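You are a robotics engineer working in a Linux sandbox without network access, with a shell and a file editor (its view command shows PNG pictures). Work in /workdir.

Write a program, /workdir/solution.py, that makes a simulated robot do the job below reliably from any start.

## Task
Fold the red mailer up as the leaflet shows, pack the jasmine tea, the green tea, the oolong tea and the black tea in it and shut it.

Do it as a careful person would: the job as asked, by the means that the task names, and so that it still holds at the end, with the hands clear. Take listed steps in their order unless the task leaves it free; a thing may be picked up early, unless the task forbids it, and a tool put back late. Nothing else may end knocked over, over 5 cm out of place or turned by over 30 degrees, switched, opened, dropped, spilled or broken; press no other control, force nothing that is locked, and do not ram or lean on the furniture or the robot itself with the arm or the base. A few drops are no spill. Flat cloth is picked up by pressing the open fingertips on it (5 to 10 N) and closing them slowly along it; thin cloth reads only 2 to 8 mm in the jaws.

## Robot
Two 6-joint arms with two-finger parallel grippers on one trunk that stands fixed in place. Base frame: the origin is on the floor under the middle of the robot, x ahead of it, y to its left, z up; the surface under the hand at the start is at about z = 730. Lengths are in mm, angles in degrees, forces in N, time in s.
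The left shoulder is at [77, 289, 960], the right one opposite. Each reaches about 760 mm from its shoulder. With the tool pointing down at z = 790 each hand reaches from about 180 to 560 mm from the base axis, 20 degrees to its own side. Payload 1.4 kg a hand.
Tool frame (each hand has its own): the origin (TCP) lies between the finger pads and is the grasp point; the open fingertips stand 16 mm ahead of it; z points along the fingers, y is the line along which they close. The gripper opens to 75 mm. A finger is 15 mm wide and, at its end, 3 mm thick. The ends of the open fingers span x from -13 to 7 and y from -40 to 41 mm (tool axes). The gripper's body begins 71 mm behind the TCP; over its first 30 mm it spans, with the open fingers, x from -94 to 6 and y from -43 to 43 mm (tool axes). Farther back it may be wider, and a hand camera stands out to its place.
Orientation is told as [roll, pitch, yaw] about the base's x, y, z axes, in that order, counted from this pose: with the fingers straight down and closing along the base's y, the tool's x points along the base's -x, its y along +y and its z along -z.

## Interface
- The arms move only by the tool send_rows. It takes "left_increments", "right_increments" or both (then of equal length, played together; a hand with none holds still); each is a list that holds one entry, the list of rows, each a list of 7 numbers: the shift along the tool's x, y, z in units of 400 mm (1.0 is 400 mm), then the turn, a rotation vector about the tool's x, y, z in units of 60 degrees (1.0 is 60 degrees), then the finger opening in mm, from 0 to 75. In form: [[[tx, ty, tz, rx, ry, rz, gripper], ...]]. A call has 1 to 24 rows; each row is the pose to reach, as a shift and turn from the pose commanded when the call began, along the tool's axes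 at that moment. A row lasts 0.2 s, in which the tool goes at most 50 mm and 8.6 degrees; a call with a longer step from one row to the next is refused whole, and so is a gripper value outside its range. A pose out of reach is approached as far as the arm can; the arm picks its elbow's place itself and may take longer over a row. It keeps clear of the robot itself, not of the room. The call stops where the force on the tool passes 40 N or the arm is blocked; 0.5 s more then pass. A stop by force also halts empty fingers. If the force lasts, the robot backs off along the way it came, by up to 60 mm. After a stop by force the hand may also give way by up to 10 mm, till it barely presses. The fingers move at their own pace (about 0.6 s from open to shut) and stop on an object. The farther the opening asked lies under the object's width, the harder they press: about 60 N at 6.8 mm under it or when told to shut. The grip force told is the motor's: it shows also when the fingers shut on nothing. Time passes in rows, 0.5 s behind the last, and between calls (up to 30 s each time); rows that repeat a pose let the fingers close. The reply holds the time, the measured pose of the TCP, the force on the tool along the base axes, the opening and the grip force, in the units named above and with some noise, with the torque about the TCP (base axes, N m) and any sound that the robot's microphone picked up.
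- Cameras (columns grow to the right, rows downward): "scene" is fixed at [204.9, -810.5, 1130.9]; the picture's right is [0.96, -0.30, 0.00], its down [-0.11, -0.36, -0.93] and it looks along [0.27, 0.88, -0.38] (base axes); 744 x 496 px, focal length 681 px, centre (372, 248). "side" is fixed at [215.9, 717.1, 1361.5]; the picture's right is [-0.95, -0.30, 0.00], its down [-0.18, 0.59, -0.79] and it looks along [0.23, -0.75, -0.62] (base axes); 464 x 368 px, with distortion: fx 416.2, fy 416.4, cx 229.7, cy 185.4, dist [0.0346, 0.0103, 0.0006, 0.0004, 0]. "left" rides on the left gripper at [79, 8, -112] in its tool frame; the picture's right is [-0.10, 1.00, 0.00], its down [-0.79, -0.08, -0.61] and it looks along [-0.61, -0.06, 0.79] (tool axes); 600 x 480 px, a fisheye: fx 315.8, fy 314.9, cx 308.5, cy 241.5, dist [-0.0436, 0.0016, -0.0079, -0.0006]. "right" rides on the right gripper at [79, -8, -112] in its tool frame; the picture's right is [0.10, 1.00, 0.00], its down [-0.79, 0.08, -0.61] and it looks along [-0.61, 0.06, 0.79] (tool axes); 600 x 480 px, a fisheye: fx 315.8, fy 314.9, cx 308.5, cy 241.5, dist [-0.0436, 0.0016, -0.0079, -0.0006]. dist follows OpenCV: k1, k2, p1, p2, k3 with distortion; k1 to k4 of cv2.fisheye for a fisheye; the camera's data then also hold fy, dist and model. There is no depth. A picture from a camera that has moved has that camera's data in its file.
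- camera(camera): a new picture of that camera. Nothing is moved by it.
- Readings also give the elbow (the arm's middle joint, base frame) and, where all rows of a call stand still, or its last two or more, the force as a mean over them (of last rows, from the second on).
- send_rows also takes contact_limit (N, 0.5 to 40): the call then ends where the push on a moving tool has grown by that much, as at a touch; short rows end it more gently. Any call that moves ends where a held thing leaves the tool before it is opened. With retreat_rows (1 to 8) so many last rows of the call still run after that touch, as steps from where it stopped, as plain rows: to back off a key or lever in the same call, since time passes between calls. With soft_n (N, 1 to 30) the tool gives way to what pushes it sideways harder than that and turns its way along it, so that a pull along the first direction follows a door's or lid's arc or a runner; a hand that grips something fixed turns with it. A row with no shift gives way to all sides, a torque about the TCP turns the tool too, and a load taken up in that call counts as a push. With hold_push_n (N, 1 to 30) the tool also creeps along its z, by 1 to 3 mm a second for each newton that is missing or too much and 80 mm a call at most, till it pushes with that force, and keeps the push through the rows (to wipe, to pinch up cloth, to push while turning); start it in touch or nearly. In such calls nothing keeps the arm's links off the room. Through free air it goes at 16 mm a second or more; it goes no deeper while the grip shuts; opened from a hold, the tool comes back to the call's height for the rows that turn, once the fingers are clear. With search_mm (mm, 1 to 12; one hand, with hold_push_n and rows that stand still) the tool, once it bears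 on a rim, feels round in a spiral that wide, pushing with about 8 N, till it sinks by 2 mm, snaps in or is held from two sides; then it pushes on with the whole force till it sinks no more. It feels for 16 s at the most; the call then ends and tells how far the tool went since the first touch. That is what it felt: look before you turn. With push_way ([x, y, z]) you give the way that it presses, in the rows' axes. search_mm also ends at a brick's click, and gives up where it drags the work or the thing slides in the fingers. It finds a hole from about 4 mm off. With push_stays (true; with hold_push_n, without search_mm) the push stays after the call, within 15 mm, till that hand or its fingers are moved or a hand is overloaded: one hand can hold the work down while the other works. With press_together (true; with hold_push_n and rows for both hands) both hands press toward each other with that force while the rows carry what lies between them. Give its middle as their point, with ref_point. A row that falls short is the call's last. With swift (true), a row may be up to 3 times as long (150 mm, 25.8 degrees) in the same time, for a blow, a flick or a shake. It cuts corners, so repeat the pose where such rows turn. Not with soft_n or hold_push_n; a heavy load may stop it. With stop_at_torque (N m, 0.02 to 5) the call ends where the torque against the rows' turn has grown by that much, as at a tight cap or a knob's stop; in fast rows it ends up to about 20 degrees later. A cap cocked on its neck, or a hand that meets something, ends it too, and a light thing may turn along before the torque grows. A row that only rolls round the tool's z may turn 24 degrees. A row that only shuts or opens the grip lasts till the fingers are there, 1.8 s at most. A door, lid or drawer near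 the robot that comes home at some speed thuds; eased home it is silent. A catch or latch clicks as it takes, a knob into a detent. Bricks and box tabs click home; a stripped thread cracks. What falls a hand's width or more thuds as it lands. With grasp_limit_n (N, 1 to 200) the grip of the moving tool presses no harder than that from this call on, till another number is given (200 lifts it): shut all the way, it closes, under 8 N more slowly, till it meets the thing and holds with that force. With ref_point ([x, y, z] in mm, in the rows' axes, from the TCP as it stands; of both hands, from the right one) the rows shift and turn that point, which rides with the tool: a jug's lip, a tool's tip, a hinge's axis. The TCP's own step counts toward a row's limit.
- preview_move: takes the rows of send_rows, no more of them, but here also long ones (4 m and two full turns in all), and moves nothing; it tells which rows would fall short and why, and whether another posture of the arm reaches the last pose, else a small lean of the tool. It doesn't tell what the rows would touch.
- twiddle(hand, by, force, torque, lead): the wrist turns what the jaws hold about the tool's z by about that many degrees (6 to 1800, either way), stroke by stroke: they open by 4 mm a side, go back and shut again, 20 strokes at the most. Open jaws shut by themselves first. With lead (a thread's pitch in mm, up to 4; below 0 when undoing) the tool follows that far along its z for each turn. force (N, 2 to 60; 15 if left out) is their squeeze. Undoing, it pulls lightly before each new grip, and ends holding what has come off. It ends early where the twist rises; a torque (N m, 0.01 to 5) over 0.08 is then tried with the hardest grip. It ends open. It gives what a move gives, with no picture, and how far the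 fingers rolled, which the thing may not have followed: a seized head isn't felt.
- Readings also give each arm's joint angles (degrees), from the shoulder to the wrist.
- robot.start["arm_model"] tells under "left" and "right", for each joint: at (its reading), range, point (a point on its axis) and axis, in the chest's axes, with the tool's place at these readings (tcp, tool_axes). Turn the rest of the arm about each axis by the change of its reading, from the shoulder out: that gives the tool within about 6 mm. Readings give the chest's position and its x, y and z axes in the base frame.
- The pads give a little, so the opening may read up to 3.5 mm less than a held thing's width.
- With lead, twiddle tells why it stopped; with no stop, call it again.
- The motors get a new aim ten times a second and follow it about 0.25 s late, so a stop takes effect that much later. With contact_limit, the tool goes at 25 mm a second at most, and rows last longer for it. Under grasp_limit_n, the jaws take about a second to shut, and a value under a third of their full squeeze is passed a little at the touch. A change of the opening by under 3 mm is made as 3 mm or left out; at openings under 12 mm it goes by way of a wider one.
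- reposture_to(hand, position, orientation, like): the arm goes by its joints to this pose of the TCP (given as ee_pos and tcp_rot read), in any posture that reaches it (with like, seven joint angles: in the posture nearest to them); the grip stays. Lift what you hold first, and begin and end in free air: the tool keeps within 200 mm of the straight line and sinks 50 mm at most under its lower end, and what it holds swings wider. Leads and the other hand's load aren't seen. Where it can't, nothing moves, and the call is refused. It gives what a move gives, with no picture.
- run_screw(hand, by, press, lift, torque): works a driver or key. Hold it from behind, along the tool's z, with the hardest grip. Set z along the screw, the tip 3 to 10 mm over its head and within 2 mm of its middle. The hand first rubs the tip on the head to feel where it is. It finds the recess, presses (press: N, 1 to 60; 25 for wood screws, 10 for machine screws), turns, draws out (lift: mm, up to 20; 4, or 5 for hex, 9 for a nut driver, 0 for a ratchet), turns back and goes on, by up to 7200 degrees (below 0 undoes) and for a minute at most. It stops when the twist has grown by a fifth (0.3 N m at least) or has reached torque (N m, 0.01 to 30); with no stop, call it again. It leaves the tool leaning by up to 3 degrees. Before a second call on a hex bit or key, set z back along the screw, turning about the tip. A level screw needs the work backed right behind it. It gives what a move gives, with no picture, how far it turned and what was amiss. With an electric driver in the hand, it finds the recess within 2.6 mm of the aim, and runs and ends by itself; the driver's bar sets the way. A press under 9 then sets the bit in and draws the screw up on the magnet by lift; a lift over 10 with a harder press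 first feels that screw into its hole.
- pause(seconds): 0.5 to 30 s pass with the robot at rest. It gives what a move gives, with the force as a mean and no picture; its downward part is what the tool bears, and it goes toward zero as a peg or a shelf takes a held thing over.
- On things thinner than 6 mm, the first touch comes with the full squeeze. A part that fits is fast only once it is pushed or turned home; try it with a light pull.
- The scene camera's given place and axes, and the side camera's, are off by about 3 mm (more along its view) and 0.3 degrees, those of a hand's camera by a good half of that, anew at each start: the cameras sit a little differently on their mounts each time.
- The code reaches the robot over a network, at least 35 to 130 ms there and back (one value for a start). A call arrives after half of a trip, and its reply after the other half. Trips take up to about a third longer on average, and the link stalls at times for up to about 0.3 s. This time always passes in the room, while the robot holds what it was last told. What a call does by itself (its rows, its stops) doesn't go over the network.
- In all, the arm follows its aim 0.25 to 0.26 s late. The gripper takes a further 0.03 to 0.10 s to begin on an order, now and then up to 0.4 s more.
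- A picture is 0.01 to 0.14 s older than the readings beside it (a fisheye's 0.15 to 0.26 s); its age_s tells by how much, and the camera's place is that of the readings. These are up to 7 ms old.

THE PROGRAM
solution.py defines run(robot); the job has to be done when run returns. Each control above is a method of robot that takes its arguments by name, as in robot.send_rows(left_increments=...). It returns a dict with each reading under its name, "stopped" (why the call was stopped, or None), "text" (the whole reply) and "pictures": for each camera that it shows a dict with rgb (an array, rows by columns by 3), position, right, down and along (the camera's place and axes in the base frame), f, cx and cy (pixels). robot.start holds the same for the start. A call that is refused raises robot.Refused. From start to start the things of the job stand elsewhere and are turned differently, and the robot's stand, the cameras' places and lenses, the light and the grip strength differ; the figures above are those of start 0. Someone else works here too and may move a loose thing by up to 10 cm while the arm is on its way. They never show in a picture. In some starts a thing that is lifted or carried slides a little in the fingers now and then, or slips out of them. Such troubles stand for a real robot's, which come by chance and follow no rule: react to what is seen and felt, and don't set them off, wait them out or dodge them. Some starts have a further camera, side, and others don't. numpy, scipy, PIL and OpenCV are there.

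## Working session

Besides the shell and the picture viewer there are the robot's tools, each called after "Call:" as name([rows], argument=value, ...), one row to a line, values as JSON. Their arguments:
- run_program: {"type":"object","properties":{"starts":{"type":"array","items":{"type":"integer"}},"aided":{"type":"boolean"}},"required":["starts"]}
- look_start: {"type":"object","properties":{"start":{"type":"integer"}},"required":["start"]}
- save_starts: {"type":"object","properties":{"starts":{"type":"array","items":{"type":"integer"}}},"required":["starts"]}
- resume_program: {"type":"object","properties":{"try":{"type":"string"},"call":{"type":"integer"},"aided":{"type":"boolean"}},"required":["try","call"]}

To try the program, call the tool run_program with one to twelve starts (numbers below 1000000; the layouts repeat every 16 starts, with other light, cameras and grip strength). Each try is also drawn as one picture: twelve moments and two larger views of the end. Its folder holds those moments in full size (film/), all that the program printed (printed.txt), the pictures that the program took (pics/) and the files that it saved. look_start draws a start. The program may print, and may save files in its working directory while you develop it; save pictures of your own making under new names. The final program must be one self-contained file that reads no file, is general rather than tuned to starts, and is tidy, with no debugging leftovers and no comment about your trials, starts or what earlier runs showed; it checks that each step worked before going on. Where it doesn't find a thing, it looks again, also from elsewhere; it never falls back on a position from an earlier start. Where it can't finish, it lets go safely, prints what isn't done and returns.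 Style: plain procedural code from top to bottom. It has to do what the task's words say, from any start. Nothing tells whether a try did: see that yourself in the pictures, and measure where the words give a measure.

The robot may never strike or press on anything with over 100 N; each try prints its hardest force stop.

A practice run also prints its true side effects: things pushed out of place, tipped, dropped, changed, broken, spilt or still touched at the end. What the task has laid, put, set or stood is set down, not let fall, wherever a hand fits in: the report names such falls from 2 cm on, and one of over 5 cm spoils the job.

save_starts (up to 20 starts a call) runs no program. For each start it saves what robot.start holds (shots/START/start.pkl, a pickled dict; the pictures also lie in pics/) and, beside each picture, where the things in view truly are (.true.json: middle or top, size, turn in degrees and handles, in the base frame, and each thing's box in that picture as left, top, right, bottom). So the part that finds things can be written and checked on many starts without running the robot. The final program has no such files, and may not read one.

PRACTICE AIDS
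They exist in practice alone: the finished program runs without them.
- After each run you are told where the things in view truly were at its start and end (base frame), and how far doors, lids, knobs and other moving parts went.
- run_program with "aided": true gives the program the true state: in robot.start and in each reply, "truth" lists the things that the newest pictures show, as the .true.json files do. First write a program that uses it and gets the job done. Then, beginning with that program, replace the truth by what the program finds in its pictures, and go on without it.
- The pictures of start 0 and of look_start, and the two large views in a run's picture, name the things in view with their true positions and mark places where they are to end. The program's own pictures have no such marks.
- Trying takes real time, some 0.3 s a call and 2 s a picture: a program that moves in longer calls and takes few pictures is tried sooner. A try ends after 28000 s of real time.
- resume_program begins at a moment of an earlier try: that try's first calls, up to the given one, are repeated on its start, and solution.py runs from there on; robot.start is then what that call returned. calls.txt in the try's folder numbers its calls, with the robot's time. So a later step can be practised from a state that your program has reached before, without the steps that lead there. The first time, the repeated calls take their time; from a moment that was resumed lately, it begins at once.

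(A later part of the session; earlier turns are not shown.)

```bash
cd /workdir; sed -n 380,720p src/f_steps.py; cat src/g_run.py
```

```text
        wrench(L, 'front', (-50, 50), 64, attitude(L, 90, 25), (24, 34, 34))
    if bend('front') < 62:
        rot, point = attitude(L, 90, 20, -25), (2, -18, 16)
        travel(L, at([-130, 40, 25], rot, point), 36)
        go(L, at([-120, 40, 9], rot, point), step=10)
        overfold(L, 'front', 40, 45, [(11, rot), (90, rot), (155, attitude(L, 90, 20, -10)), (100, rot)], point)
        go(L, backed(s.arm[L].aim, 40, 30), force=np.zeros(3), hold=2)
        s.angles['front'] = 76
    A, B = aimed(L, 0, 30, -90), aimed(L, 0, 10, -90)
    approach(L, local(backed(arc('front', 30, 50, [(65, A), (100, A)])[0][0], 30, 20)), 0, {'front': 8})
    require('front', 55)
    poses, forces = arc('front', 30, 50, [(min(62, bend('front') - 10), A), (100, A), (143, B)])
    go(L, backed(poses[0], 15, 10), poses[0], step=10)
    push(L, poses, forces)
    go(L, arc('front', 30, 50, [(140, B), (158, B)])[0][-1], force=s.box[:3, :3] @ [.3, 0, -.95] * 26, step=4, lever=TIP, hold=11)
    trace('forced', L)
    slipped = tip(L)[2] < 6
    go(L, poses[-1], force=forces[-1], lever=TIP, step=5, hold=0)
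    push(L, poses[:1:-1], np.zeros((len(poses) - 2, 3)))
    go(L, backed(s.arm[L].aim, 30, 20), hold=2)
    if not slipped:
        s.angles.update({'front': 89, 'left front ear': -34, 'right front ear': -34})
    survey([L], {'front': 6, 'left front ear': 10, 'right front ear': 10, 'back': 3})
    require('front', 78)


def fold_front_ear(h):
    fold(h, h + ' front ear', -82, 38, [(-56, -10, 15, -85), (-40, -10, 15, -85), (20, -45, 45, -105), (90, -100, 40, -95),
                                        (168, -110, 40, -95), (110, -100, 40, -95)], 78)


def right_front(h):
    """Push the front wall upright again."""
    rot = aimed(h, 0, 30, -90)
    keys = [(min(62, bend('front') - 8), rot), (96, rot), (78, rot)]
    first = arc('front', SIDE[h] * 40, 45, keys)[0][0]
    travel(h, backed(first, 15, 15), 0)
    go(h, first, step=10)
    overfold(h, 'front', SIDE[h] * 40, 45, keys)
    s.angles['front'] = 89
    go(h, backed(s.arm[h].aim, 30, 40), force=np.zeros(3), hold=2)


def astride(h, v, z, tilt, u=34, point=TIP):
    return at([u, SIDE[h] * v, z], turn(X, -SIDE[h] * tilt) @ turn(Y, -54), point)


def raise_side(h):
    """Carry the outer wall of a side upright once, so that it stays raised."""
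    if not s.arm[h].holds:
        take(h, h + ' inner', grasp(h + ' inner', -10, 30, 25))
    for outer, inner in ((30, 45), (60, 28), (94, 12), (50, 45)):
        swing([h], {h + ' outer': outer, h + ' inner': inner}, hold=0)
    let_go(h, back=25, up=28)
    s.angles.update({h + ' outer': 38, h + ' inner': 52})


def roll_side(h):
    """Scoop the side up between the open jaws, roll its inner wall in over the ears and rock it home."""
    if rolled(h):
        approach(h, local(astride(h, 80, 75, 6)), 50)
    else:
        if bend(h + ' outer') < 33:
            raise_side(h)
        approach(h, local(astride(h, 186, 54, 50)), 48, {h + ' outer': 8, h + ' inner': 8, 'front': 4, 'back': 4})
        require(h + ' outer', 30)
        for v, z, tilt, gap in ((160, 59, 50, 48), (130, 68, 50, 48), (103, 68, 48, 50), (74, 62, 45, 52), (73, 50, 31, 46)):
            go(h, astride(h, v, z, tilt), gap=gap, step=10, hold=0)
            trace(str((v, z)), h)
            if tilt == 45 and not s.latched:
                s.angles.update({h + ' outer': 85, h + ' top': 60, h + ' inner': 60})
                swing([OTHER[h]], {'back': 89}, down=6)
    for v, z, tilt, gap in ((74, 42, 17, 39), (76.5, 36, 6, 32), (84.5, 31, 0, 15)):
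        go(h, astride(h, v, z, tilt), gap=gap, step=10, hold=0)
        trace(str((v, z)), h)
    s.angles.update({h + ' outer': 90, h + ' top': 85, h + ' inner': 95, h + ' front ear': 90, h + ' back ear': 90})


def bear(h, poses):
    """Go through the poses while pressing down with 30 N, and then drop the push; a stop only ends the press."""
    with suppress(Trouble):
        follow(h, poses, hold=0, hold_push_n=30, push_way=(s.arm[h].command[:3, :3].T @ -Z).tolist())
    trace('bore', h, THROAT)
    rest(h)


def flatten(h):
    """Shut the jaws on the double wall so that they press it flat, but lightly, for it has to slide in them."""
    forces = []
    for gap in (7, 7, 7.4) * 3:
        go(h, s.arm[h].aim, gap=[12], hold=1)
        go(h, s.arm[h].aim, gap=[gap], hold=1)
        forces.append(call('pause', seconds=1)[h + '_gripper_force'])
        trace('flat', h, THROAT)
        if opening(h) < 8.5 and 4 < forces[-1] < 15:
            return
    if max(forces) < 1.5:
        raise Trouble(f'the {h} wall is not between the jaws')


def latch(h):
    """Press the ridge of a side down with the gripper's throat: first with the inner wall hanging free, which sets the
    ridge's crease, and then with the wall squeezed flat, so that both tabs click into their slots."""
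    heard, inward = s.heard, s.box[:3, 1] * -SIDE[h] * 2

    def pose(roll, z=62):
        return astride(h, 86, z, -roll, -42, THROAT)

    go(h, pose(4, 68), step=4, lever=THROAT, grasp_limit_n=200)
    for _ in range(5):
        go(h, pose(5), force=-Z * 10, hold=2)
        go(h, pose(3), gap=[24], hold=2)
        go(h, pose(3), force=inward - Z * 24, hold=2)
        bear(h, [pose(roll) for roll in [3] * 8 + [5, 6, 4, 2] * 4])
        if s.heard < heard + 2:
            go(h, pose(1, 64), force=-Z * 2, lever=THROAT, gap=[18], hold=2)
            flatten(h)
            go(h, pose(1), force=inward - Z * 22, hold=2)
            bear(h, [pose(1)] * 10)
        if s.heard >= heard + 2:
            s.latched.add(h)
            break
    go(h, astride(h, 89, 72, 0, -42, THROAT), gap=[30], hold=0)
    go(h, backed(s.arm[h].aim, up=45), hold=2)
    if h not in s.latched:
        raise Trouble(f'the {h} wall has not clicked home')
    s.angles.update({'front': 90, 'back': 90})
    survey([h], {'front': 4, 'back': 4})


def left_ears():
    if bend('front') < 55:
        raise_front()
    hold(R, station(-10, 20, 416))
    survey([L], {'back': 3})
    fold_front_ear(L)
    fold(L, 'left back ear', 87, 36, [(-22, -90, 45, 30), (30, -90, 45, 30), (90, -45, 40, 35), (168, -10, 50, 20), (110, -45, 42, 30)], 78)


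def right_ears():
    """The back ear is bent only half way, to serve as a handle."""
    hold(L, station(30, -15, 420))
    survey([R], {'back': 3})
    fold(R, 'right back ear', 85, 38, [(-30, -90, 45, 15), (30, -68, 42, 28), (90, -52, 43, 38), (112, -45, 45, 35), (70, -60, 43, 35)], 48, 11)
    fold_front_ear(R)
    right_front(R)


def rolled(h):
    return bend(h + ' outer') > 70 and bend(h + ' top') + bend(h + ' inner') > 140


def left_wall():
    """The right hand holds the back wall upright by its ear while the left hand rolls its side in."""
    if L in s.latched:
        return
    place = station(38, -12, 408)
    if bend('left top') < 20:
        if min(bend('left front ear'), bend('left back ear')) < 65:
            left_ears()
            right_ears()
        hold(L, place)
        survey([R], {'right back ear': 5, 'back': 5, 'front': 4})
    take(R, 'right back ear', grasp('right back ear', 90, 34, -36))
    swing([R], {'back': 89 if rolled(L) else 77}, None if s.arm[L].holds else place, down=6)
    roll_side(L)
    latch(L)


def lean_lid(h):
    """Push the upright lid back a little, so that its wing is out of the way of the side."""
    front, back = (at(apply(carried('lid', {'back': 90, 'lid': lid}), [200, SIDE[h] * 65, 2]), aimed(h, -50, 60, -60)) for lid in (26, -30))
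    travel(h, front, 0)
    go(h, back, step=12, hold=2)
    trace('leant', h)
    go(h, front, step=20)
    s.angles['lid'] = -6


def right_wall():
    if R in s.latched:
        return
    hold(L, station(-25, 14))
    survey([R], {'right back ear': 5, 'back': 4, 'lid': 3})
    if not rolled(R):
        if bend('right front ear') < 65:
            fold_front_ear(R)
        if bend('lid') > 4 or 12 < bend('right outer') < 33:
            lean_lid(R)
        fold(R, 'right back ear', 97, 36, [(0, -50, 46, -95), (168, -50, 46, -95), (110, -50, 46, -95)], 78)
    roll_side(R)
    let_go(L)
    park(L)
    latch(R)


def leave_at(place, within):
    """See that the box stands at place, with both hands off it."""
    if max(np.divide(apart(s.box, place), (within, within / 2.5))) > 1 or s.arm[R].holds or s.arm[L].holds:
        hold(R, place)
        let_go(R)
        survey(HANDS, {'back': 2, 'lid': 3})


def look_into_box(name):
    """Look for a tea in the box: on its floor, or on top of the others."""
    travel(L, over_box(), 75, hold=3)
    place, quality = find_tea(name, [snap(L)], apply(s.box, [0, 0, 2 + 20 * (len(s.packed) > 1)]), (70, 90))
    trace(f'inside {name} {local(place)[:3, 3]} {quality:.2f}')
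    if quality > .45 and in_box(place):
        s.teas[name] = place
    park(L)


def seated(name, slots):
    offsets = [inv(slot) @ s.teas[name] for slot, _ in slots]
    return any((np.abs(D[:3, 3]) < (15, 10, 5)).all() and abs(wrap(heading(D) - 90, 180)) < 14 for D in offsets)


def pack(name):
    """Lay a tea into the box: two lie side by side on the floor, two on top of them."""
    leave_at(station(0, 0), 30)
    if name not in s.teas:
        look_into_box(name)
    if name not in s.teas:
        find_teas()
    layer, second = divmod(len(s.packed), 2)
    sides = [-s.packed[-1][1]] if second else [1, -1]

    def slots():
        return [(s.box @ rigid([1, g * 31, 2 + 20 * layer]), 1. * (g * s.teas[name][1, 3] < 0)) for g in sides]

    for _ in range(3):
        if not seated(name, slots()):
            if plan_tea(name, slots(), [36])[0] < 9 and not in_box(s.teas[name]):
                spots = [on_table(x, np.sign(s.teas[name][1, 3]) * y, 0) for x in (380, 440, 500) for y in (200, 260)]
                move_tea(name, [(spot, crowding(name, spot)) for spot in spots])
            move_tea(name, slots(), [36], 66 - 16 * layer)
    if not seated(name, slots()):
        raise Trouble(f'the {name} does not lie in its place')
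    s.packed.append((name, np.sign(local(s.teas.pop(name))[1, 3])))


def fold_wing(h):
    fold(h, h + ' wing', 161, 38, [(-25, -50, 50, 50), (90, -45, 60, 45), (177, -22, 71, 42), (115, -40, 62, 45)], 85)


def fold_flaps():
    """The right hand holds the lid through its wing while the left hand folds the other wing and the tuck flap."""
    leave_at(station(8, -8, 392), 12)
    take(R, 'right wing', grasp('right wing', 165, -12, -15), {'right wing': 0}, (0, -75, 20), 40, 50,
         {'lid': 3, 'right wing': 6, 'left wing': 6})
    swing([R], {'lid': max(bend('lid'), 0)})
    anchor(R, 4)
    fold_wing(L)
    fold(L, 'tuck', -40, 43, [(-24, 0, 35, 0), (90, 0, 35, 0), (155, 0, 55, 0), (105, 0, 55, 0)], 77)


def fold_last_wing():
    """The left hand holds the front wall while the right hand folds its wing."""
    if not s.arm[R].holds:
        leave_at(station(8, -8, 392), 20)
    take(L, 'front', inv(carried('front', s.angles)) @ at([-55, 45, 40], pointing(-90, 40, -90), frame=np.eye(4)), {}, (-8, 18, 32), 24)
    anchor(L, 8)
    if s.arm[R].holds:
        let_go(R, 40, 75)
    fold_wing(R)
    let_go(L, 24, 40)


def corner(h, lid, tuck, tilt, slack=0, radius=35):
    """The tool pose and opening that put the near fingertip on the tuck flap and the far finger behind the lid."""
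    front = apply(carried('tuck', {'back': 90, 'lid': lid, 'tuck': tuck}), [224 + radius, 0, 0])
    inner, lean = 180 - tuck - lid + tilt, max(0, lid - tilt)
    gap = radius * (sin(inner) + cos(inner) * sin(lean) / cos(lean)) + 2 + slack
    return at(front, pointing(0, tilt, -SIDE[h] * 90), (2, -SIDE[h] * gap / 2, 16)), gap


def on_lid(h, lid, tilt, gap, back=33):
    """The tool pose that puts the far fingertip on the lid."""
    B = apply(carried('lid', {'back': 90, 'lid': lid}), [224 - back, 0, 0])
    return at(B, pointing(0, tilt, -SIDE[h] * 90), (2, SIDE[h] * gap / 2, 16))


def tuck_in(h):
    """Pinch the tuck flap toward the lid, and carry both down till the flap is behind the front wall."""
    def tilt(lid):
        return np.interp(lid, [10, 70], [18, 48])

    leave_at(station(8, -8, 392), 22)
    park(OTHER[h])
    rot, point = pointing(0, tilt(bend('lid')), -SIDE[h] * 90), (2, -SIDE[h] * 27, 16)
    keys = [(min(bend('tuck'), 90) - 15, rot), (136, rot)]
    approach(h, local(backed(arc('tuck', 0, 36, keys, point)[0][0], 20)), 54)
    poses, forces = arc('tuck', 0, 36, keys, point)
    go(h, poses[0], step=10, grasp_limit_n=20)
    way = np.array([sin(bend('lid')), 0, -cos(bend('lid'))])
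    shift = lead(h, poses, [s.box[:3, :3] @ way * 1.7 * norm(force) for force in forces], point)
    trace('rammed', h, point)
    start = max(bend('lid'), 0)
    poses, gaps = zip(*[corner(h, start, 136, tilt(start), slack) for slack in (15, 10, 5, 0)])
    follow(h, [rigid(shift) @ M for M in poses], gaps, [s.arm[h].force], hold=3)
    trace('pinched', h)
    for part in np.array_split(np.linspace(start, 70, int((70 - start) / 4.6) + 2)[1:], 3 if start < 25 else 1):
        if part[-1] == 70 and start < 25:
            s.angles.update({'lid': part[0] - 5, 'tuck': 136})
            survey((), {'lid': 3})
        poses, gaps = zip(*[corner(h, lid, 136, tilt(lid)) for lid in part])
        follow(h, poses, gaps, -Z * 2, hold=1)
        trace(f'carried {apply(inv(s.box) @ poses[-1], TIP)}', h)
    follow(h, [on_lid(h, 71 + k, 44 - 5.5 * k, gap) for k, gap in enumerate(np.linspace(28, 66, 9))], 66, hold=0)
    trace('opened', h)


def shut(h):
    """Bring the lid down with its flaps inside the walls, and press it home."""
    point = (2, SIDE[h] * 33, 16)
    if bend('lid') < 62:
        tuck_in(h)
    else:
        approach(h, local(backed(on_lid(h, bend('lid'), 0, 66), up=25)), 66)
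        go(h, on_lid(h, min(bend('lid'), 78), 0, 66), on_lid(h, 78, 0, 66), step=6, hold=0)
    follow(h, [on_lid(h, lid, 0, 66) for lid in (82, 86, 90)], forces=-Z * 8, lever=point, hold=4)
    trace('pressed', h, point)
    height = tip(h, point)[2]
    go(h, backed(s.arm[h].aim, up=60), force=[np.zeros(3)], step=10, hold=3)
    trace('free', h)
    s.angles.update({'lid': min(90, 134 - .75 * height), 'tuck': 90, 'left wing': 90, 'right wing': 90})
    park(h)
    survey(HANDS, {'lid': 10})
    require('lid', 80)
    if height > 63:
        raise Trouble('the lid does not go all the way down')


# ---------------------------------------------------------------- the job

def put_down(h):
    """Set the tea that a hand holds on a free spot of the table."""
    name, level = s.arm[h].holds
    spots = [on_table(x, SIDE[h] * y, 0) for x in (380, 440, 500) for y in (200, 260)]
    spot = min(spots, key=lambda M: crowding(name, M) + max(0, 190 - norm(local(M)[:2, 3])))
    M = max((spot @ rigid(0, turn(Z, yaw)) @ level for yaw in (90, -90)), key=lambda P: ease(h, [P], 56))
    travel(h, backed(M, 10, 40))
    go(h, M, step=5, hold=2)


def stand_clear():
    """Stop pushing, set down or let go what the hands hold, and draw them back."""
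    for h in HANDS:
        rest(h)
    for h, a in s.arm.items():
        if a.holds and a.holds[0] in TEA_TINT and opening(h) > 30:
            put_down(h)
        a.holds = None
        for back, up in ((55, 20), (20, 55), (0, 70)) if tool(h)[2, 3] < s.table + 240 else ():
            with suppress(Trouble):
                let_go(h, min(75, max(36, opening(h) + 12)), back, up)
                break
    for h in sorted(HANDS, key=lambda h: -SIDE[h] * tool(h)[1, 3]):
        park(h)


def look_round():
    """Survey the mailer from several sides, with every loose crease in doubt."""
    views = []
    for h in HANDS:
        if h not in s.latched and bend(h + ' top') > 20:
            s.angles.update({h + ' outer': 60, h + ' top': 45, h + ' inner': 75})
        for position, rot in (([400, SIDE[h] * 210, 930], attitude(h, 0, 20, 35)), ([320, SIDE[h] * 90, 930], attitude(h, 20, 5))):
            travel(h, rigid(position, rot @ DOWN), 75, hold=3)
            views.append(snap(h))
        park(h)
    survey((), {name: 12 for name in loose_creases()}, views)


def persist(step, *arguments):
    """Do a step; where it goes wrong, let go, look afresh and take it up again from what is seen."""
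    for tries_left in (3, 2, 1, 0):
        try:
            if tries_left < 3:
                stand_clear()
                if s.calibrated:
                    look_round()
            return step(*arguments)
        except Trouble as trouble:
            if not tries_left:
                raise
            trace(f'TROUBLE {trouble}')


def curl_sides():
    for side in (s.first, OTHER[s.first]):
        if side not in s.curled or max(np.divide(apart(s.box, station(40, 6, s.work_x)), (40, 15))) > 1:
            curl_side(side)


STEPS = [('find the mailer', find_and_calibrate), ('make room', make_room), ('crease the sides', curl_sides),
         ('raise the back wall', raise_back), ('raise the front wall', raise_front),
         ('fold the left ears', left_ears), ('fold the right ears', right_ears),
         ('roll in the left wall', left_wall), ('roll in the right wall', right_wall),
         *((f'pack the {name}', pack, name) for name in TEA_TINT),
         ('fold the flaps of the lid', fold_flaps), ('fold the last wing', fold_last_wing), ('shut the lid', shut, L)]


def run(robot):
    begin(robot)
    for k, (_, *step) in enumerate(STEPS):
        try:
            persist(*step)
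        except Trouble as trouble:
            print(f'Stopped because {trouble}. Not done: ' + ', '.join(title for title, *_ in STEPS[k:]) + '.')
            with suppress(Trouble):
                stand_clear()
            return
    print('The mailer is folded, packed and shut.')
```

```bash
cd /workdir; cat src/c_arm.py
```

```text
# ---------------------------------------------------------------- the arms

JOINTS = [0, 1, 3, 4, 5, 6]
STIFFNESS = np.array([80, 80, 80, 10, 10, 10.])
PLAY = np.radians([.18, 0, 0, 0, .13, .1])
SAG = np.radians([0, 0, .1, .3, .1, 0])
FINGER = np.array([(5.5, 14.5), (-1.5, 14.5), (5, 5), (-10, 5), (4, -5), (-8, -5), (-18, -5), (3, -15), (-12, -15), (-26, -15),
                   (2, -27), (-18, -27), (-38, -27), (0, -39), (-25, -39), (-55, -39), (-2, -51), (-25, -51), (-50, -51),
                   (-75, -48), (-95, -51)])
PALM = np.array([(x, y, -76, 16) for x in (-80, -56, -32, -8) for y in (-30, 0, 30)] + [(-72, 0, -98, 18)]
                + [(-44, 0, z, 31) for z in (-100, -125, -150)] + [(15, 0, -122, 8), (45, 0, -122, 8), (85, 0, -120, 22)])


def read_chain(start, h):
    m = start['arm_model'][h]
    chest = rigid(np.round(start['chest position']), square(np.array(start['chest axes']).T))
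    axes = np.array(m['axis'])[JOINTS] @ chest[:3, :3].T
    return SimpleNamespace(zero=np.radians(m['at'])[JOINTS], points=apply(chest, m['point'])[JOINTS],
                           axes=axes / norm(axes, axis=1)[:, None],
                           tool=chest @ rigid(m['tcp'], square(np.array(m['tool_axes']).T)))


def corrected(chain, offsets, base):
    return SimpleNamespace(zero=chain.zero - offsets, points=apply(base, chain.points),
                           axes=chain.axes @ base[:3, :3].T, tool=base @ chain.tool)


def forward(chain, q):
    """Tool pose, and the places and directions of the joint axes."""
    rot, shift, points, axes = np.eye(3), np.zeros(3), [], []
    for axis, point, angle in zip(chain.axes, chain.points, q - chain.zero):
        axes.append(rot @ axis)
        points.append(rot @ point + shift)
        step = rotm(axis, angle)
        shift = shift + rot @ (point - step @ point)
        rot = rot @ step
    return rigid(shift, rot) @ chain.tool, np.array(points), np.array(axes)


def jacobian(chain, q):
    M, points, axes = forward(chain, q)
    return M, np.vstack([np.cross(axes, M[:3, 3] - points).T, axes.T])


def inverse(chain, M, q):
    """Joint angles near q for the tool pose M; None where there are none."""
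    weight = np.array([1, 1, 1, 200, 200, 200.])
    for _ in range(30):
        F, J = jacobian(chain, q)
        e = np.r_[M[:3, 3] - F[:3, 3], rotvec(M[:3, :3] @ F[:3, :3].T)] * weight
        if np.abs(e).max() < .02:
            return q
        J = J * weight[:, None]
        d = np.linalg.solve(J.T @ J + np.eye(6) * 4, J.T @ e)
        q = q + d * min(1, .4 / np.abs(d).max())
    return None


def gravity(chain, q):
    """Torque (N m) of the arm's weight about each joint."""
    M, P, axes = forward(chain, q)
    centres = np.array([(P[1] + P[2]) / 2, (P[2] + P[3]) / 2, P[4], M[:3] @ [-35, 0, -110, 1]])
    masses = np.array([1.2, 1, .8, 1]) * (np.arange(6)[:, None] <= [1, 2, 3, 5])
    return -np.cross(axes, masses @ centres - masses.sum(1)[:, None] * P)[:, 2] / 102


def spare(a, q):
    """Degrees left to the nearest joint limit."""
    return -99 if q is None else np.degrees(np.minimum(q - a.range[:, 0], a.range[:, 1] - q)).min()


def posture(h, M):
    """Joint angles for the true tool pose M, in the arm's usual posture."""
    a = s.arm[h]
    wrist = M[:3] @ [-44, 0, -150, 1] - a.read.points[0]
    q = np.radians([0, 35, 95, 45, 90, 0])
    q[0] = -np.arctan2(wrist[1], wrist[0])
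    F, _, axes = forward(a.true, q)
    q[5] = np.clip(rotvec(M[:3, :3] @ F[:3, :3].T) @ axes[5], -2, 2)
    return inverse(a.true, M, q)


def within_limits(h, q):
    """Joint angles that keep the fingertips where q has them, with the wrist turned back from its limits."""
    a = s.arm[h]
    if spare(a, q) < -12:
        raise Trouble(f'the {h} hand cannot take that pose')
    goal, kept = apply(forward(a.true, q)[0], TIP), np.clip(q, *(a.range + np.radians([4.5, -4.5])).T)
    for _ in range(4 * (kept != q).any()):
        M, points, axes = forward(a.true, kept)
        kept[:3] += np.linalg.solve(np.cross(axes[:3], apply(M, TIP) - points[:3]).T, goal - apply(M, TIP))
    return kept


def hand_balls(gap):
    """Balls (x, y, z, radius) that fill the gripper and its camera, in the tool frame."""
    r = np.minimum((3 + (14.5 - FINGER[:, 1]) * .28) / 2, np.interp(FINGER[:, 0], [-95, -50], [6, 11]))
    rails = [(x, g * max(54 - gap / 2, 30), -78, 8) for x in (-6, -82) for g in (-1, 1)]
    return np.vstack([np.c_[FINGER[:, 0], g * (gap / 2 + r), FINGER[:, 1], r] for g in (-1, 1)] + [PALM, rails])


def arm_balls(chain, q, gap):
    M, P, axes = forward(chain, q)
    hand = hand_balls(gap)
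    out = axes[4] * np.sign(axes[4] @ (P[4] - P[5]))
    links = [(*(P[4] + out * k), 31) for k in (-35, -5, 20)] + [(*((P[3] + P[4]) / 2), 35)]
    links += [(*(P[3] + (P[2] - P[3]) * k), 42) for k in np.linspace(0, 1, 6)]
    return np.vstack([np.c_[apply(M, hand[:, :3]), hand[:, 3]], links])


def balls_now(h):
    a = s.arm[h]
    return arm_balls(a.true, a.q, a.gap)


def upper_arm(h):
    points = forward(s.arm[h].true, s.arm[h].q)[1]
    return np.c_[np.linspace(points[1], points[2], 8), np.full(8, 42)]


def ball_gap(A, B):
    return (norm(A[:, None, :3] - B[None, :, :3], axis=2) - A[:, None, 3] - B[None, :, 3]).min()


def stand_gap(balls):
    return (np.hypot(np.maximum(balls[:, 0] - 170, 0), np.maximum(balls[:, 2] - 850, 0)) - balls[:, 3]).min()


def room(balls, other, folds):
    """Distances from an arm to the other arm, the robot's stand, the leaflet, the table, the mailer and the teas."""
    p, r = balls[:, :3], balls[:, 3]
    height = p[:, 2] - s.table
    out = {'arm': ball_gap(balls, other) - 10,
           'stand': stand_gap(balls),
           'leaflet': (s.far + .4 * height - p[:, 0] - r).min(),
           'table': (height - r).min(),
           'mailer': (card_distance(apply(inv(s.box), p), folds) - r).min()}
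    for name, place in s.teas.items():
        out[name] = (norm(np.maximum(np.abs(apply(inv(place), p) - [0, 0, 10]) - TEA / 2, 0), axis=1) - r).min()
    return out


def ease(h, poses, gap=40, but=None):
    """How well an arm takes these poses: the least of the degrees to a joint's limit and the mm to anything in the way."""
    a, q, least = s.arm[h], None, 99
    beyond = max(0, s.teas[but][0, 3] + 60 - s.far) if but else 0
    for M in poses:
        q = posture(h, M) if q is None else inverse(a.true, M, q)
        if spare(a, q) < 0:
            return -99
        gaps = room(arm_balls(a.true, q, gap), np.zeros((1, 4)), np.eye(4)[None])
        least = min(least, spare(a, q), np.degrees(q[2]) - 38, gaps['stand'], stand_gap(arm_balls(a.read, q, gap)),
                    gaps['leaflet'] + beyond, *(gaps[name] + 9 for name in s.teas if name != but))
    return least


# ---------------------------------------------------------------- talking to the robot

def reading(reply, h):
    rot = Rotation.from_euler('xyz', reply[h + '_tcp_rot'], degrees=True).as_matrix()
    return rigid(reply[h + '_ee_pos'], rot @ DOWN)


def camera_pose(picture):
    return rigid(picture['position'], square(np.stack([picture[k] for k in ('right', 'down', 'along')], 1)))


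def note(reply):
    """Keep the reply, and where the joints truly stand, with their play and sag."""
    s.reply = reply
    s.heard += reply['text'].lower().count('click')
    for h, a in s.arm.items():
        rough = np.radians(reply[h + '_joint angles'])[JOINTS]
        q = inverse(a.read, reading(reply, h), rough)
        q = rough if q is None else q
        a.play = np.clip(a.play - (q - a.motors), -PLAY, PLAY)
        a.motors = q
        a.q = q + a.play + SAG * gravity(a.read, q)


def call(name, **arguments):
    try:
        reply = getattr(s.robot, name)(**arguments)
    except s.robot.Refused as refusal:
        raise Trouble(f'{name} was refused: {refusal}')
    if name != 'camera':
        note(reply)
    return reply


def tool(h):
    return forward(s.arm[h].true, s.arm[h].q)[0]


def tip(h, point=TIP):
    """Where a point of the tool is, in the mailer's frame."""
    return apply(inv(s.box) @ tool(h), point)


def opening(h):
    return s.reply[h + '_finger_gap']


def rest(h):
    """Drop the push of a hand and make its commanded pose known again."""
    a, M = s.arm[h], reading(s.reply, h)
    call('reposture_to', hand=h, position=M[:3, 3].tolist(),
         orientation=Rotation.from_matrix(M[:3, :3] @ DOWN).as_euler('xyz', degrees=True).tolist())
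    a.command, a.aim, a.aim_q, a.force, a.way = M, tool(h), a.q, np.zeros(3), np.zeros(6)


def begin(robot):
    start = robot.start
    s.robot, s.arm, s.heard, s.table, s.angles, s.teas, s.sightings = robot, {}, 0, 730., {}, {}, []
    s.far, s.calibrated, s.curled, s.latched, s.packed, s.missed = 650, False, set(), set(), [], []
    s.fixed = {c: camera_pose(p) for c, p in start['pictures'].items() if c not in HANDS}
    for h in HANDS:
        chain, mount = read_chain(start, h), inv(reading(start, h)) @ camera_pose(start['pictures'][h])
        s.arm[h] = SimpleNamespace(read=chain, true=chain, range=np.radians(start['arm_model'][h]['range'])[JOINTS],
                                   motors=np.radians(start[h + '_joint angles'])[JOINTS], play=np.zeros(6),
                                   gap=start[h + '_finger_gap'], lever=TIP, holds=None, told_mount=mount, mount=mount)
    note(start)
    for h in HANDS:
        rest(h)


def send(plans, **options):
    """Turn planned joint angles into rows and send them. The robot's stop for a thing that has left the jaws is passed
    over where they are not meant to hold anything, and so is its stop for a blocked arm at the end of its way or of a wanted press."""
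    poses = [{h: (forward(s.arm[h].read, row.told)[0], row.gap) for h, row in zip(plans, rows)} for rows in zip(*plans.values())]
    pressing, repeats = any(rows[-1].force.any() or s.arm[h].holds for h, rows in plans.items()), 0
    while poses:
        rows, last = [], {h: s.arm[h].command for h in plans}
        for i, pose in enumerate(poses):
            parts = int(max(max(np.divide(apart(last[h], pose[h][0]), (48, 8.3))) for h in plans)) + 1
            rows += [(i + (k + 1) // parts, {h: (between(last[h], M, (k + 1) / parts), gap) for h, (M, gap) in pose.items()})
                     for k in range(parts)]
            last = {h: pose[h][0] for h in plans}
        rows, arguments = rows[:24], {}
        for h in plans:
            steps = [(inv(s.arm[h].command) @ row[h][0], row[h][1]) for _, row in rows]
            arguments[h + '_increments'] = [[[*(D[:3, 3] / 400).tolist(), *(np.degrees(rotvec(D)) / 60).tolist(), float(np.clip(gap, 0, 75))]
                                             for D, gap in steps]]
        reply = call('send_rows', **arguments, **options)
        stop = re.search(r'stopped in row (\d+)', reply['text'])
        done, end = rows[min(int(stop[1]), len(rows)) - 1 if stop else -1]
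        parted = any(f'({h} hand): the held thing left' in reply['text'] and not a.holds for h, a in s.arm.items())
        arrived = all(apart(reading(reply, h), end[h][0])[0] < 25 for h in plans)
        pressed = 'was blocked' in reply['text'] and (pressing or arrived) and end is rows[-1][1]
        for h in plans:
            s.arm[h].command, s.arm[h].gap = end[h][0], end[h][1]
        idle = {h: a.command for h, a in s.arm.items() if h not in plans and a.force.any() and reply['stopped']}
        for h, a in s.arm.items() if reply['stopped'] else ():
            a.command = reading(reply, h)
        if 'short by' in reply['text'] or reply['stopped'] and not parted and not pressed:
            raise Trouble(f"the move ended early: {reply['stopped'] or 'out of reach'}")
        for h, M in idle.items():
            a = s.arm[h]
            send({h: [SimpleNamespace(told=inverse(a.read, M, a.motors), gap=a.gap, force=a.force)]})
        again = parted or pressed and not repeats and 'hold_push_n' not in options
        poses, repeats = poses[min(done, len(poses) - 1) if again else done:], repeats + pressed


def plan(h, path, gaps=None, forces=None, hold=1, lever=None, against=None):
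    """Commands that lead the tool through true poses. They run ahead by the joints' friction, by the forces wanted at
    the tool's point lever, and by what it takes to withstand the pushes (place, force) listed in against."""
    a = s.arm[h]
    count = len(path)
    lever = a.lever if lever is None else lever

    def per_row(value, now):
        value = np.array(now if value is None else value, float)
        if value.ndim == np.ndim(now):
            value = np.linspace(now, value, count + 1)[1:]
        return list(value) + [value[-1]] * (count + hold - len(value))

    q, rows = a.aim_q, []
    since, way = q if a.force.any() else a.q, a.way
    for i, (M, gap, force) in enumerate(zip(list(path) + [path[-1]] * hold, per_row(gaps, a.gap), per_row(forces, a.force))):
        q = within_limits(h, inverse(a.true, M, q))
        moving = np.abs(q - since) > np.radians(.12)
        way = np.where(moving, np.sign(q - since), way * (.6 if i < count else 1))
        since = np.where(moving, q, since)
        load = gravity(a.true, q)
        friction = np.radians([.4, .35, .3, .9, .95, 1] + np.abs(load) * [0, .1, .11, .25, 1, 0])
        wrench = np.r_[force, np.cross(M[:3, :3] @ lever, force)]
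        if against:
            place, push = against[min(i, count - 1)]
            wrench -= np.r_[push, np.cross(place - M[:3, 3], push)]
        told = q - SAG * load + way * (friction + PLAY) + jacobian(a.true, q)[1].T @ wrench / 1000 / STIFFNESS
        told = np.clip(told, *(a.range + np.radians([1.3, -1.3])).T)
        rows.append(SimpleNamespace(aim=M, q=q, told=told, gap=gap, force=force, lever=lever, way=way))
    return rows


def play(plans, **options):
    """Run the plans of one hand or of both."""
    for i in range(len(next(iter(plans.values())))):
        true, told = [], []
        for h, a in s.arm.items():
            row = plans[h][i] if h in plans else SimpleNamespace(q=a.q, told=a.motors, gap=a.gap)
            true.append(arm_balls(a.true, row.q, row.gap))
            told.append(arm_balls(a.read, row.told, row.gap))
        if min(ball_gap(*true), ball_gap(*told) + 15) < 3:
            raise Trouble('the hands would meet')
    send(plans, **options)
    for h, rows in plans.items():
        a, end = s.arm[h], rows[-1]
        a.aim, a.aim_q, a.force, a.lever, a.way = end.aim, end.q, end.force, end.lever, end.way
    for h, a in s.arm.items():
        if a.holds and opening(h) < .7:
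            raise Trouble(f'the {h} hand has lost the {a.holds[0]}')


def follow(h, path, gaps=None, forces=None, hold=1, lever=None, **options):
    play({h: plan(h, path, gaps, forces, hold, lever)}, **options)


def go(h, *poses, step=30, gap=None, force=None, hold=1, **options):
    """Straight moves through the poses, at most step mm to a row."""
    path, A = [], s.arm[h].aim
    for B in poses:
        count = int(max(np.divide(apart(A, B), (step, 6)))) + 1
        path += [between(A, B, (i + 1) / count) for i in range(count)]
        A = B
    follow(h, path, gap, force, hold, **options)


def backed(M, back=0, up=0):
    """The tool pose M drawn back along the fingers and lifted."""
    return rigid([0, 0, up]) @ M @ rigid([0, 0, -back])


def travel(h, M, gap=None, hold=2):
    """A free move to M by way of the joints, round whatever is known to be in the way."""
    a = s.arm[h]
    gap = a.gap if gap is None else gap
    first, last = a.aim_q, within_limits(h, posture(h, M))
    if norm(first - last) < .01 and gap == a.gap:
        return
    if tool(OTHER[h])[2, 3] > s.table + 240 and ball_gap(arm_balls(a.true, last, gap), balls_now(OTHER[h])) < 60:
        travel(OTHER[h], rigid([290, -SIDE[h] * 430, 1010], turn(Y, -25) @ DOWN))
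    other, folds = balls_now(OTHER[h]), folded(s.angles)

    def free(q):
        balls = arm_balls(a.true, q, max(gap, a.gap, 46 * bool(a.holds)))
        if a.holds:
            corners = apply(forward(a.true, q)[0] @ inv(a.holds[1]), [(x, y, 10) for x in (-13, 13) for y in (-25, 0, 25)])
            balls = np.vstack([balls, np.c_[corners, np.full(6, 12)]])
        return np.array(list(room(balls, other, folds).values()))

    def leg(p, q, step):
        count = int(max(np.divide(apart(forward(a.true, p)[0], forward(a.true, q)[0]), (step, step / 6)).max(),
                        np.degrees(np.abs(q - p).max()) * 6 / step)) + 1
        return list(np.linspace(p, q, count + 1)[1:])

    ends = [(forward(a.true, q)[0], free(q)) for q in (first, last)]

    def passable(p, q):
        for k in leg(p, q, 18)[::-1]:
            here = forward(a.true, k)[0]
            need = np.minimum(20, np.min([gaps - 2 + .1 * apart(end, here)[0] for end, gaps in ends], 0))
            if (free(k) < need).any():
                return False
        return True

    def detours(end):
        poses = [backed(end, back, up) for back, up in ((0, 30), (40, 0), (20, 60), (80, 0), (50, 110), (120, 40), (0, 170))]
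        return [q for q in (posture(h, P) for P in poses) if spare(a, q) > 4]

    route = [first, last]
    if not passable(first, last):
        outs = [first] + [q for q in detours(ends[0][0]) if passable(first, q)]
        ins = [last] + [q for q in detours(ends[1][0]) if passable(q, last)]
        pairs = sorted(((p, q) for p in outs for q in ins), key=lambda pq: norm(pq[0] - first) + norm(pq[1] - last))
        route = next(([first, p, q, last] for p, q in pairs if passable(p, q)), None)
        for height in (900, 970):
            for y in (150, 300, 420):
                via = posture(h, rigid([360, SIDE[h] * y, height], turn(Y, -20) @ DOWN)) if route is None else None
                p = None if via is None else next((p for p in outs if passable(p, via)), None)
                q = None if p is None else next((q for q in ins if passable(via, q)), None)
                route = route if q is None else [first, p, via, q, last]
        if route is None:
            raise Trouble(f'no free way for the {h} hand')
    joints = [k for p, q in zip(route, route[1:]) if p is not q for k in leg(p, q, 40) + [q]]
    follow(h, [forward(a.true, q)[0] for q in joints], gap, np.zeros(3), hold)


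def attitude(h, yaw=0, pitch=0, lean=0):
    """Yaw turns the fingers' sloping side inward, pitch points them toward that side, lean points them inward."""
    return turn(Z, -SIDE[h] * yaw) @ turn(Y, -pitch) @ turn(X, -SIDE[h] * lean)


def at(p, rot, point=TIP, frame=None):
    """The tool pose that has the given point of the tool at p of the mailer's frame."""
    rot = rot @ DOWN
    return (s.box if frame is None else frame) @ rigid(np.array(p, float) - rot @ point, rot)


def pointing(azimuth, tilt, spin=0):
    """The fingers tilted from straight down toward an azimuth, after a spin about the vertical."""
    return turn(Z, azimuth) @ turn(Y, -tilt) @ turn(Z, spin - azimuth)


def grasp(name, along, reach, slant=0, toe=1):
    """The tool round a panel of the flat blank: the tips reach mm from its crease, the fingers slanted along the crease."""
    _, p, d, _ = PANELS[name]
    d = np.array([*d, 0.])
    e = np.abs(np.cross(Z, d))
    x, z = -toe * (e * cos(slant) + d * sin(slant)), e * sin(slant) - d * cos(slant)
    rot = np.stack([x, np.cross(z, x), z], 1)
    return rigid([*p, 1] + d * reach + e * along - rot @ TIP, rot)
```

```bash
cd /workdir; cat src/a_math.py src/b_model.py dev.py
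```

```text
import re
from contextlib import suppress
from itertools import product
from types import SimpleNamespace

import cv2
import numpy as np
from scipy.optimize import least_squares
from scipy.spatial.transform import Rotation

L, R = 'left', 'right'
HANDS = (L, R)
SIDE = {L: 1, R: -1}
OTHER = {L: R, R: L}
X, Y, Z = np.eye(3)
DOWN = np.diag([-1., 1, -1])
TIP, THROAT = (2, 0, 16), (13, 0, -72)
inv, norm = np.linalg.inv, np.linalg.norm
s = SimpleNamespace()


class Trouble(Exception):
    """A move could not be made as planned."""


# ---------------------------------------------------------------- poses

def rotm(axis, angle):
    K = np.array([[0, -axis[2], axis[1]], [axis[2], 0, -axis[0]], [-axis[1], axis[0], 0]])
    return np.eye(3) + np.sin(angle) * K + (1 - np.cos(angle)) * K @ K


def turn(axis, degrees):
    return rotm(axis, np.radians(degrees))


def rotvec(M):
    v = np.array([M[2, 1] - M[1, 2], M[0, 2] - M[2, 0], M[1, 0] - M[0, 1]]) / 2
    n = norm(v)
    return v if n < 1e-9 else v / n * np.arctan2(n, (np.trace(M[:3, :3]) - 1) / 2)


def unrotvec(v):
    n = norm(v)
    return rotm(v / n, n) if n > 1e-12 else np.eye(3)


def rigid(p, rot=np.eye(3)):
    M = np.eye(4)
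    M[:3, :3], M[:3, 3] = rot, p
    return M


def twist(x):
    return rigid(x[:3], unrotvec(x[3:]))


def square(rot):
    U, _, V = np.linalg.svd(rot)
    return U @ V


def apply(M, points):
    return np.asarray(points, float) @ M[:3, :3].T + M[:3, 3]


def between(A, B, t):
    return rigid(A[:3, 3] + (B[:3, 3] - A[:3, 3]) * t, A[:3, :3] @ unrotvec(rotvec(A[:3, :3].T @ B[:3, :3]) * t))


def apart(A, B):
    return norm(A[:3, 3] - B[:3, 3]), np.degrees(norm(rotvec(A[:3, :3].T @ B[:3, :3])))


def on_table(x, y, heading):
    return rigid([x, y, s.table], turn(Z, heading))


def heading(M):
    return np.degrees(np.arctan2(M[1, 0], M[0, 0]))


def wrap(degrees, period=360):
    return (degrees + period / 2) % period - period / 2


def cos(degrees):
    return np.cos(np.radians(degrees))


def sin(degrees):
    return np.sin(np.radians(degrees))


# ---------------------------------------------------------------- the mailer
# Its frame has the origin under the middle of the floor, x toward the lid and z up.
# A panel is (parent, point of its crease, direction away from the crease, outline when flat).

def mailer_panels():
    def whole(half):
        return half + [(u, -v) for u, v in half[::-1]]

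    panels = {
        'floor': (None, None, None, whole([(-56, 92), (56, 92)])),
        'front': ('floor', (-56, 0), (-1, 0), whole([(-56, 90), (-114.5, 90), (-114.5, 10), (-111.5, 7), (-104.5, 2)])),
        'back': ('floor', (56, 0), (1, 0), whole([(56, 90), (114.7, 90)])),
        'lid': ('back', (114.7, 0), (1, 0), whole([(114.7, 83.3), (224, 83.3)])),
        'tuck': ('lid', (224, 0), (1, 0), whole([(224, 78.5), (258, 78.5), (265, 77), (272, 72.5), (276, 66), (277.5, 58)]))}
    ear = [(59, 89), (112.5, 89), (111, 116), (97, 141.3), (62, 141.3), (59, 138)]
    wing = [(118.5, 82), (120, 93), (125, 103), (135, 114), (148, 123.5), (163, 132.5), (202.5, 132.5), (218.5, 84), (218.5, 82)]
    for side, g in SIDE.items():
        for name, parent, crease, outline in (
                ('front ear', 'front', 89, [(-u, v) for u, v in ear]),
                ('back ear', 'back', 89, ear),
                ('outer', 'floor', 92, [(-57, 92), (57, 92), (57, 150.5), (-57, 150.5)]),
                ('top', side + ' outer', 150.5, [(-55, 150.5), (55, 150.5), (55, 156.3), (-55, 156.3)]),
                ('inner', side + ' top', 156.3, [(-53.5, 156.3), (53.5, 156.3), (50.7, 213.3), (-50.7, 213.3)]),
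                ('wing', 'lid', 82, wing)):
            panels[f'{side} {name}'] = (parent, (0, g * crease), (0, g), [(u, g * v) for u, v in outline])
    return panels


def flat_maps():
    """Maps of the flat blank, a pixel to the mm: which panel lies there, and how far each panel is."""
    label = np.full((900, 900), 255, np.uint8)
    far = []
    for k, panel in enumerate(PANELS.values()):
        mask = np.zeros((900, 900), np.uint8)
        cv2.fillPoly(mask, [np.int32((np.array(panel[3])[:, ::-1] + 450) * 16)], 1, shift=4)
        label[mask > 0] = k
        far.append(cv2.distanceTransform(1 - mask, cv2.DIST_L2, 5))
    return label, np.array(far)


def rim_points():
    """Points round every panel: panel number, place, outward normal, and whether the card is cut there."""
    out = []
    for k, panel in enumerate(PANELS.values()):
        A = np.array(panel[3], float)
        B = np.roll(A, -1, 0)
        sense = np.sign((A[:, 0] * B[:, 1] - A[:, 1] * B[:, 0]).sum())
        for a, b in zip(A, B):
            count = int(norm(b - a) / 5)
            n = np.array([b[1] - a[1], a[0] - b[0]]) * sense / norm(b - a)
            for t in (np.arange(count) + .5) / max(count, 1):
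                p = a + (b - a) * t
                out.append([k, *p, 1, *n, 0, LABEL[tuple(np.int32(p + n * 1.4 + 450.5))] in (255, k)])
    out = np.array(out)
    return out[:, 0].astype(int), out[:, 1:4], out[:, 4:7], out[:, 7] > 0


PANELS = mailer_panels()
NAMES = list(PANELS)
LABEL, FAR = flat_maps()
RIM_PANEL, RIM_POINT, RIM_NORMAL, RIM_CUT = rim_points()
CREASE = dict(front=1.8, tuck=1.7, ear=.52, wing=1.05)  # N mm to the degree
TEA = np.array([46., 70, 20])
# Colours as tint() gives them, counted from the table's: mean and spread.
TABLE_TINT = (0, 0, -.1), (.028, .04, .3)
TEA_TINT = {'jasmine tea': ((-.08, .115, .17), (.055, .06, .3)), 'green tea': ((-.5, -.22, -.2), (.18, .22, .7)),
            'oolong tea': ((-.46, .62, -.4), (.18, .2, .7)), 'black tea': ((.04, -.05, -1.3), (.2, .22, .3))}


def folded(angles):
    """For each panel the transform from the flat blank to where these crease angles put it."""
    out = {}
    for name, (parent, p, d, _) in PANELS.items():
        out[name] = out[parent] if parent else np.eye(4)
        if parent and angles.get(name):
            rot, p = turn([d[1], -d[0], 0], angles[name]), np.array([*p, 1.])
            out[name] = out[parent] @ rigid(p - rot @ p, rot)
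    return np.array(list(out.values()))


def lineage(name):
    """A panel and those between it and the floor."""
    return [name, *lineage(PANELS[name][0])] if name else []


def carried(name, angles):
    return folded(angles)[NAMES.index(name)]


def card_distance(points, folds):
    """Distance from each point (mailer frame) to each panel."""
    q = (points[None] - folds[:, None, :3, 3]) @ folds[:, :3, :3]
    i = np.clip(q[..., :2] + 450.5, 0, 899).astype(int)
    return np.hypot(FAR[np.arange(len(folds))[:, None], i[..., 0], i[..., 1]], q[..., 2] - 1) - 1

"development helpers: checkpoints, truth, dry runs"
import pickle,sys,os,time,traceback
import core,builtins
from core import *
LOUD=False
def print(*a,**k):
    if LOUD or s.dry: return builtins.print(*a,**k)
    with open('log.txt','a') as f: builtins.print(*a,**k,file=f)
np.set_printoptions(precision=1,suppress=True,linewidth=200)
s.n=0; s.truth={}; s.dry=False; s.verbose=False
SHORT={'front wall':'front','back wall':'back','tuck flap':'tuck'}
def short(n):
    n=n[len('red mailer '):]
    return SHORT.get(n,n.replace(' wall top',' top').replace(' wall','').replace('lid wing','wing'))
def take_truth(r):
    for t in r.get('truth') or []: s.truth[t['name']]=t; t['call']=s.n
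_call=core.call
def call(name,**kw):
    if s.dry: return None
    s.n+=1
    try: r=_call(name,**kw)
    except Trouble: raise
    take_truth(r)
    if name=='send_rows' and 'told' in s.__dict__:
        for h,q in s.told.items():
            d=np.degrees(q-s.arm[h].motors)
            if np.abs(d).max()>12 or r['stopped'] and 'blocked' in r['stopped']: print('  off',s.n,h,d,r[h+'_wrist_force'],list(kw)[1:])
    if name!='camera':
        for l in r['text'].split('\n'):
            if not (l.startswith(('left_','right_','clock','chest','stops so far')) or 'allow a turn' in l): print('  !',s.n,l)
    return r
core.call=call
_send=core.send
def send(plans,**kw):
    for h,rows in plans.items():
        if rows[-1].force.any():
            b=arm_balls(s.arm[h].read,rows[-1].told,rows[-1].gap); m=(np.hypot(np.maximum(b[:,0]-170,0),np.maximum(b[:,2]-850,0))-b[:,3]).min()
            if m<8: print('  near stand',s.n,h,'%.0f'%m)
    s.told={h:rows[-1].told for h,rows in plans.items()}; return _send(plans,**kw)
core.send=send
def save(name):
    if s.dry: return
    pickle.dump({k:v for k,v in s.__dict__.items() if k not in('robot','reply','dry','verbose')},open(name+'.pkl','wb'))
def load(robot,f):
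    s.missed=[]; s.__dict__.update(pickle.load(open(f,'rb'))); s.robot=robot; s.reply=robot.start
def true_angles(): return {short(n):t['now'] for n,t in s.truth.items() if 'now' in t}
def true_box():
    m=s.truth['red mailer']; return on_table(*m['centre'][:2],m['yaw']+90)
def true_teas(): return {n:rigid([*t['centre'][:2],t['centre'][2]-10],turn(Z,t['yaw'])) for n,t in s.truth.items() if n.endswith(' tea')}
def state(tag=''):
    if s.dry or 'red mailer' not in s.truth: return print(tag)
    m=s.truth.get('red mailer')
    if m: print(tag,'T',*np.int32(m['centre'][:2]),int(wrap(m['yaw']+90)),m.get('tilt') or '',' '.join('%s%s%d'%(''.join(w[0] for w in short(n).split()) if ' ' in short(n) else short(n),'=' if t['call']==s.n else '~',round(t['now'])) for n,t in s.truth.items() if abs(t.get('now',0))>1 and (t['call']==s.n or s.__dict__.get('stale')) and not any(k in n for k in s.__dict__.get('mute',()))))
def look(tag,*cams):
    for c in cams or ('scene',): call('camera',camera=c)
    state(tag)
def show(tag,h,point=TIP):
    if s.dry: return
    a=s.arm[h]; M=inv(s.box)@tool(h); A=inv(s.box)@a.aim; t=np.r_[point,1]
    print(tag,h[0],'tip',M[:3]@t,'err',(M-A)[:3]@t,np.degrees(rotvec(M[:3,:3]@A[:3,:3].T)).round(),'F',s.reply[h+'_wrist_force'],'g',s.reply[h+'_finger_gap'],end=' '); state()
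def guarded(main):
    def run(robot):
        try: main(robot)
        except Trouble as e: print('ERR',e,[(f.name,f.lineno) for f in traceback.extract_tb(sys.exc_info()[2])][1:]); look('end',L,R,'scene')
    return run
def make_dry():
    s.dry=True
    def send(plans,**kw):
        for h,rows in plans.items():
            a=s.arm[h]; worst={}; m=99; other=balls_now(OTHER[h]); F=folded(s.angles); j3=999
            for r in rows:
                m=min(m,spare(a,r.told)); j3=min(j3,np.degrees(r.q[2]))
                b=arm_balls(a.true,r.q,r.gap)
                for k,v in room(b[b[:,3]>4],other,F).items(): worst[k]=min(worst.get(k,999),v)
            a.q=a.motors=r.q; a.gap=r.gap
            st=[f for f in traceback.extract_stack() if f.name not in('send','follow','go','travel','play')][-2:]
            bad={k:round(v) for k,v in worst.items() if v<{'table':2,'mailer':-4}.get(k,12)}
            if m<8 or j3<48 or bad or s.verbose: print('   ',*[f'{f.name}:{f.lineno}' for f in st],h,'marg %.0f'%m,np.degrees(r.q).round(),bad)
    core.send=send
    def rest(h,lift=0):
        a=s.arm[h]; a.command=forward(a.read,a.motors)[0]; a.aim,a.aim_q,a.force,a.way=tool(h),a.q,np.zeros(3),np.zeros(6)
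    core.rest=rest; globals()['rest']=rest
    s.dry_gap=True

def trace(tag,h=None,point=TIP):
    if s.dry: return
    if h: print(tag,h[0],tip(h,point),'g',s.reply[h+'_finger_gap'],s.reply[h+'_gripper_force'],'F',s.reply[h+'_wrist_force'],end=' ')
    if tag.startswith('TROUBLE'): tag+=' '+str([(f.name,f.lineno) for f in traceback.extract_tb(sys.exc_info()[2])][1:]); builtins.print(s.n,tag[:150])
    state('' if h else tag)
core.trace=trace
_est=core.estimate
def ab(n): return ''.join(w[0] for w in n.split()) if ' ' in n else n
def estimate(views,box,angles,unsure,loose):
    t0=time.process_time(); fit=_est(views,box,angles,unsure,loose)
    T=true_angles(); fresh={short(n) for n,t in s.truth.items() if 'now' in t and t['call']>s.n-len(views)}
    tb=true_box() if 'red mailer' in s.truth else fit.box
    if s.__dict__.get('keep',1): pickle.dump(dict(views=[(v.name,{**v.picture,'rgb':int(v.picture['rgb'].sum())},v.camera,v.balls) for v in views],box=box,angles=dict(angles),sd=unsure,loose=loose,T=T,fresh=fresh,tbox=tb,table=s.table),open('sv%03d.pkl'%s.n,'wb'))
    D=inv(tb)@fit.box
    print('  sv',s.n,'off',D[:2,3].round(),'%.1f'%heading(D),'moved %.0f %.0f'%apart(box,fit.box),'q %.2f'%fit.quality,'%.0fs'%(time.process_time()-t0),' '.join('%s %.0f/%.0f%s'%(ab(n),fit.angles.get(n,0),T.get(n,np.nan),'' if n in fresh else '?') for n in loose if n in unsure or fit.angles.get(n,0)!=angles.get(n,0) or n in fresh and abs(T[n]-fit.angles.get(n,0))>12))
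    return fit
core.estimate=estimate
_persist=core.persist
def persist(step,*a):
    save('c%d'%s.n); print('##',step.__name__,*a,'call',s.n,'t',s.reply.get('clock'),'real %.0f'%(time.time()-T0)); _persist(step,*a)
core.persist=persist
T0=time.time()
def steps(robot,names,start=None):
    if start: load(robot,start)
    else: begin(robot)
    for i,n in enumerate(names):
        print('##',n,'call',s.n,'t',s.reply.get('clock')); exec(n,core.__dict__); save('c%d'%s.n)
def whole(robot,start=None,first=None):
    "the whole job, or from a checkpoint and the step of that name on"
    if start:
        core.begin=lambda r: load(r,start); core.STEPS[:]=core.STEPS[[x[1].__name__+''.join(x[2:3]) for x in core.STEPS].index(first):]
    try: core.run(robot)
    except Exception: print(traceback.format_exc()); builtins.print(traceback.format_exc()[-400:])
    look('END',L,R); print('real %.0f'%(time.time()-T0),'clock',s.reply['clock'],'calls',s.n)
def part(robot,first,last=None,run=None):
    "resume: the checkpoint of this start whose clock matches, from step first to step last"
    import glob,re
    k=os.getcwd().split('start')[-1].split('/')[0]; found=None
    for f in sorted(glob.glob('/workdir/runs/%s_start%s*/log.txt'%(run or '*',k)))[-12:]:
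        for m in re.finditer(r'## (\w+) ?([a-z ]*?) call (\d+) t ([\d.]+)',open(f).read()):
            if m[1]+m[2]==first and abs(float(m[4])-robot.start['clock'])<1.5 and os.path.exists(os.path.dirname(f)+'/c%s.pkl'%m[3]) and not found: found=os.path.dirname(f)+'/c%s.pkl'%m[3]
    builtins.print('from',found)
    names=[x[1].__name__+''.join(x[2:3]) for x in core.STEPS]
    if last: core.STEPS[:]=core.STEPS[:names.index(last)+1]
    whole(robot,found,first)
    if last: save('c%d'%(s.n))
```

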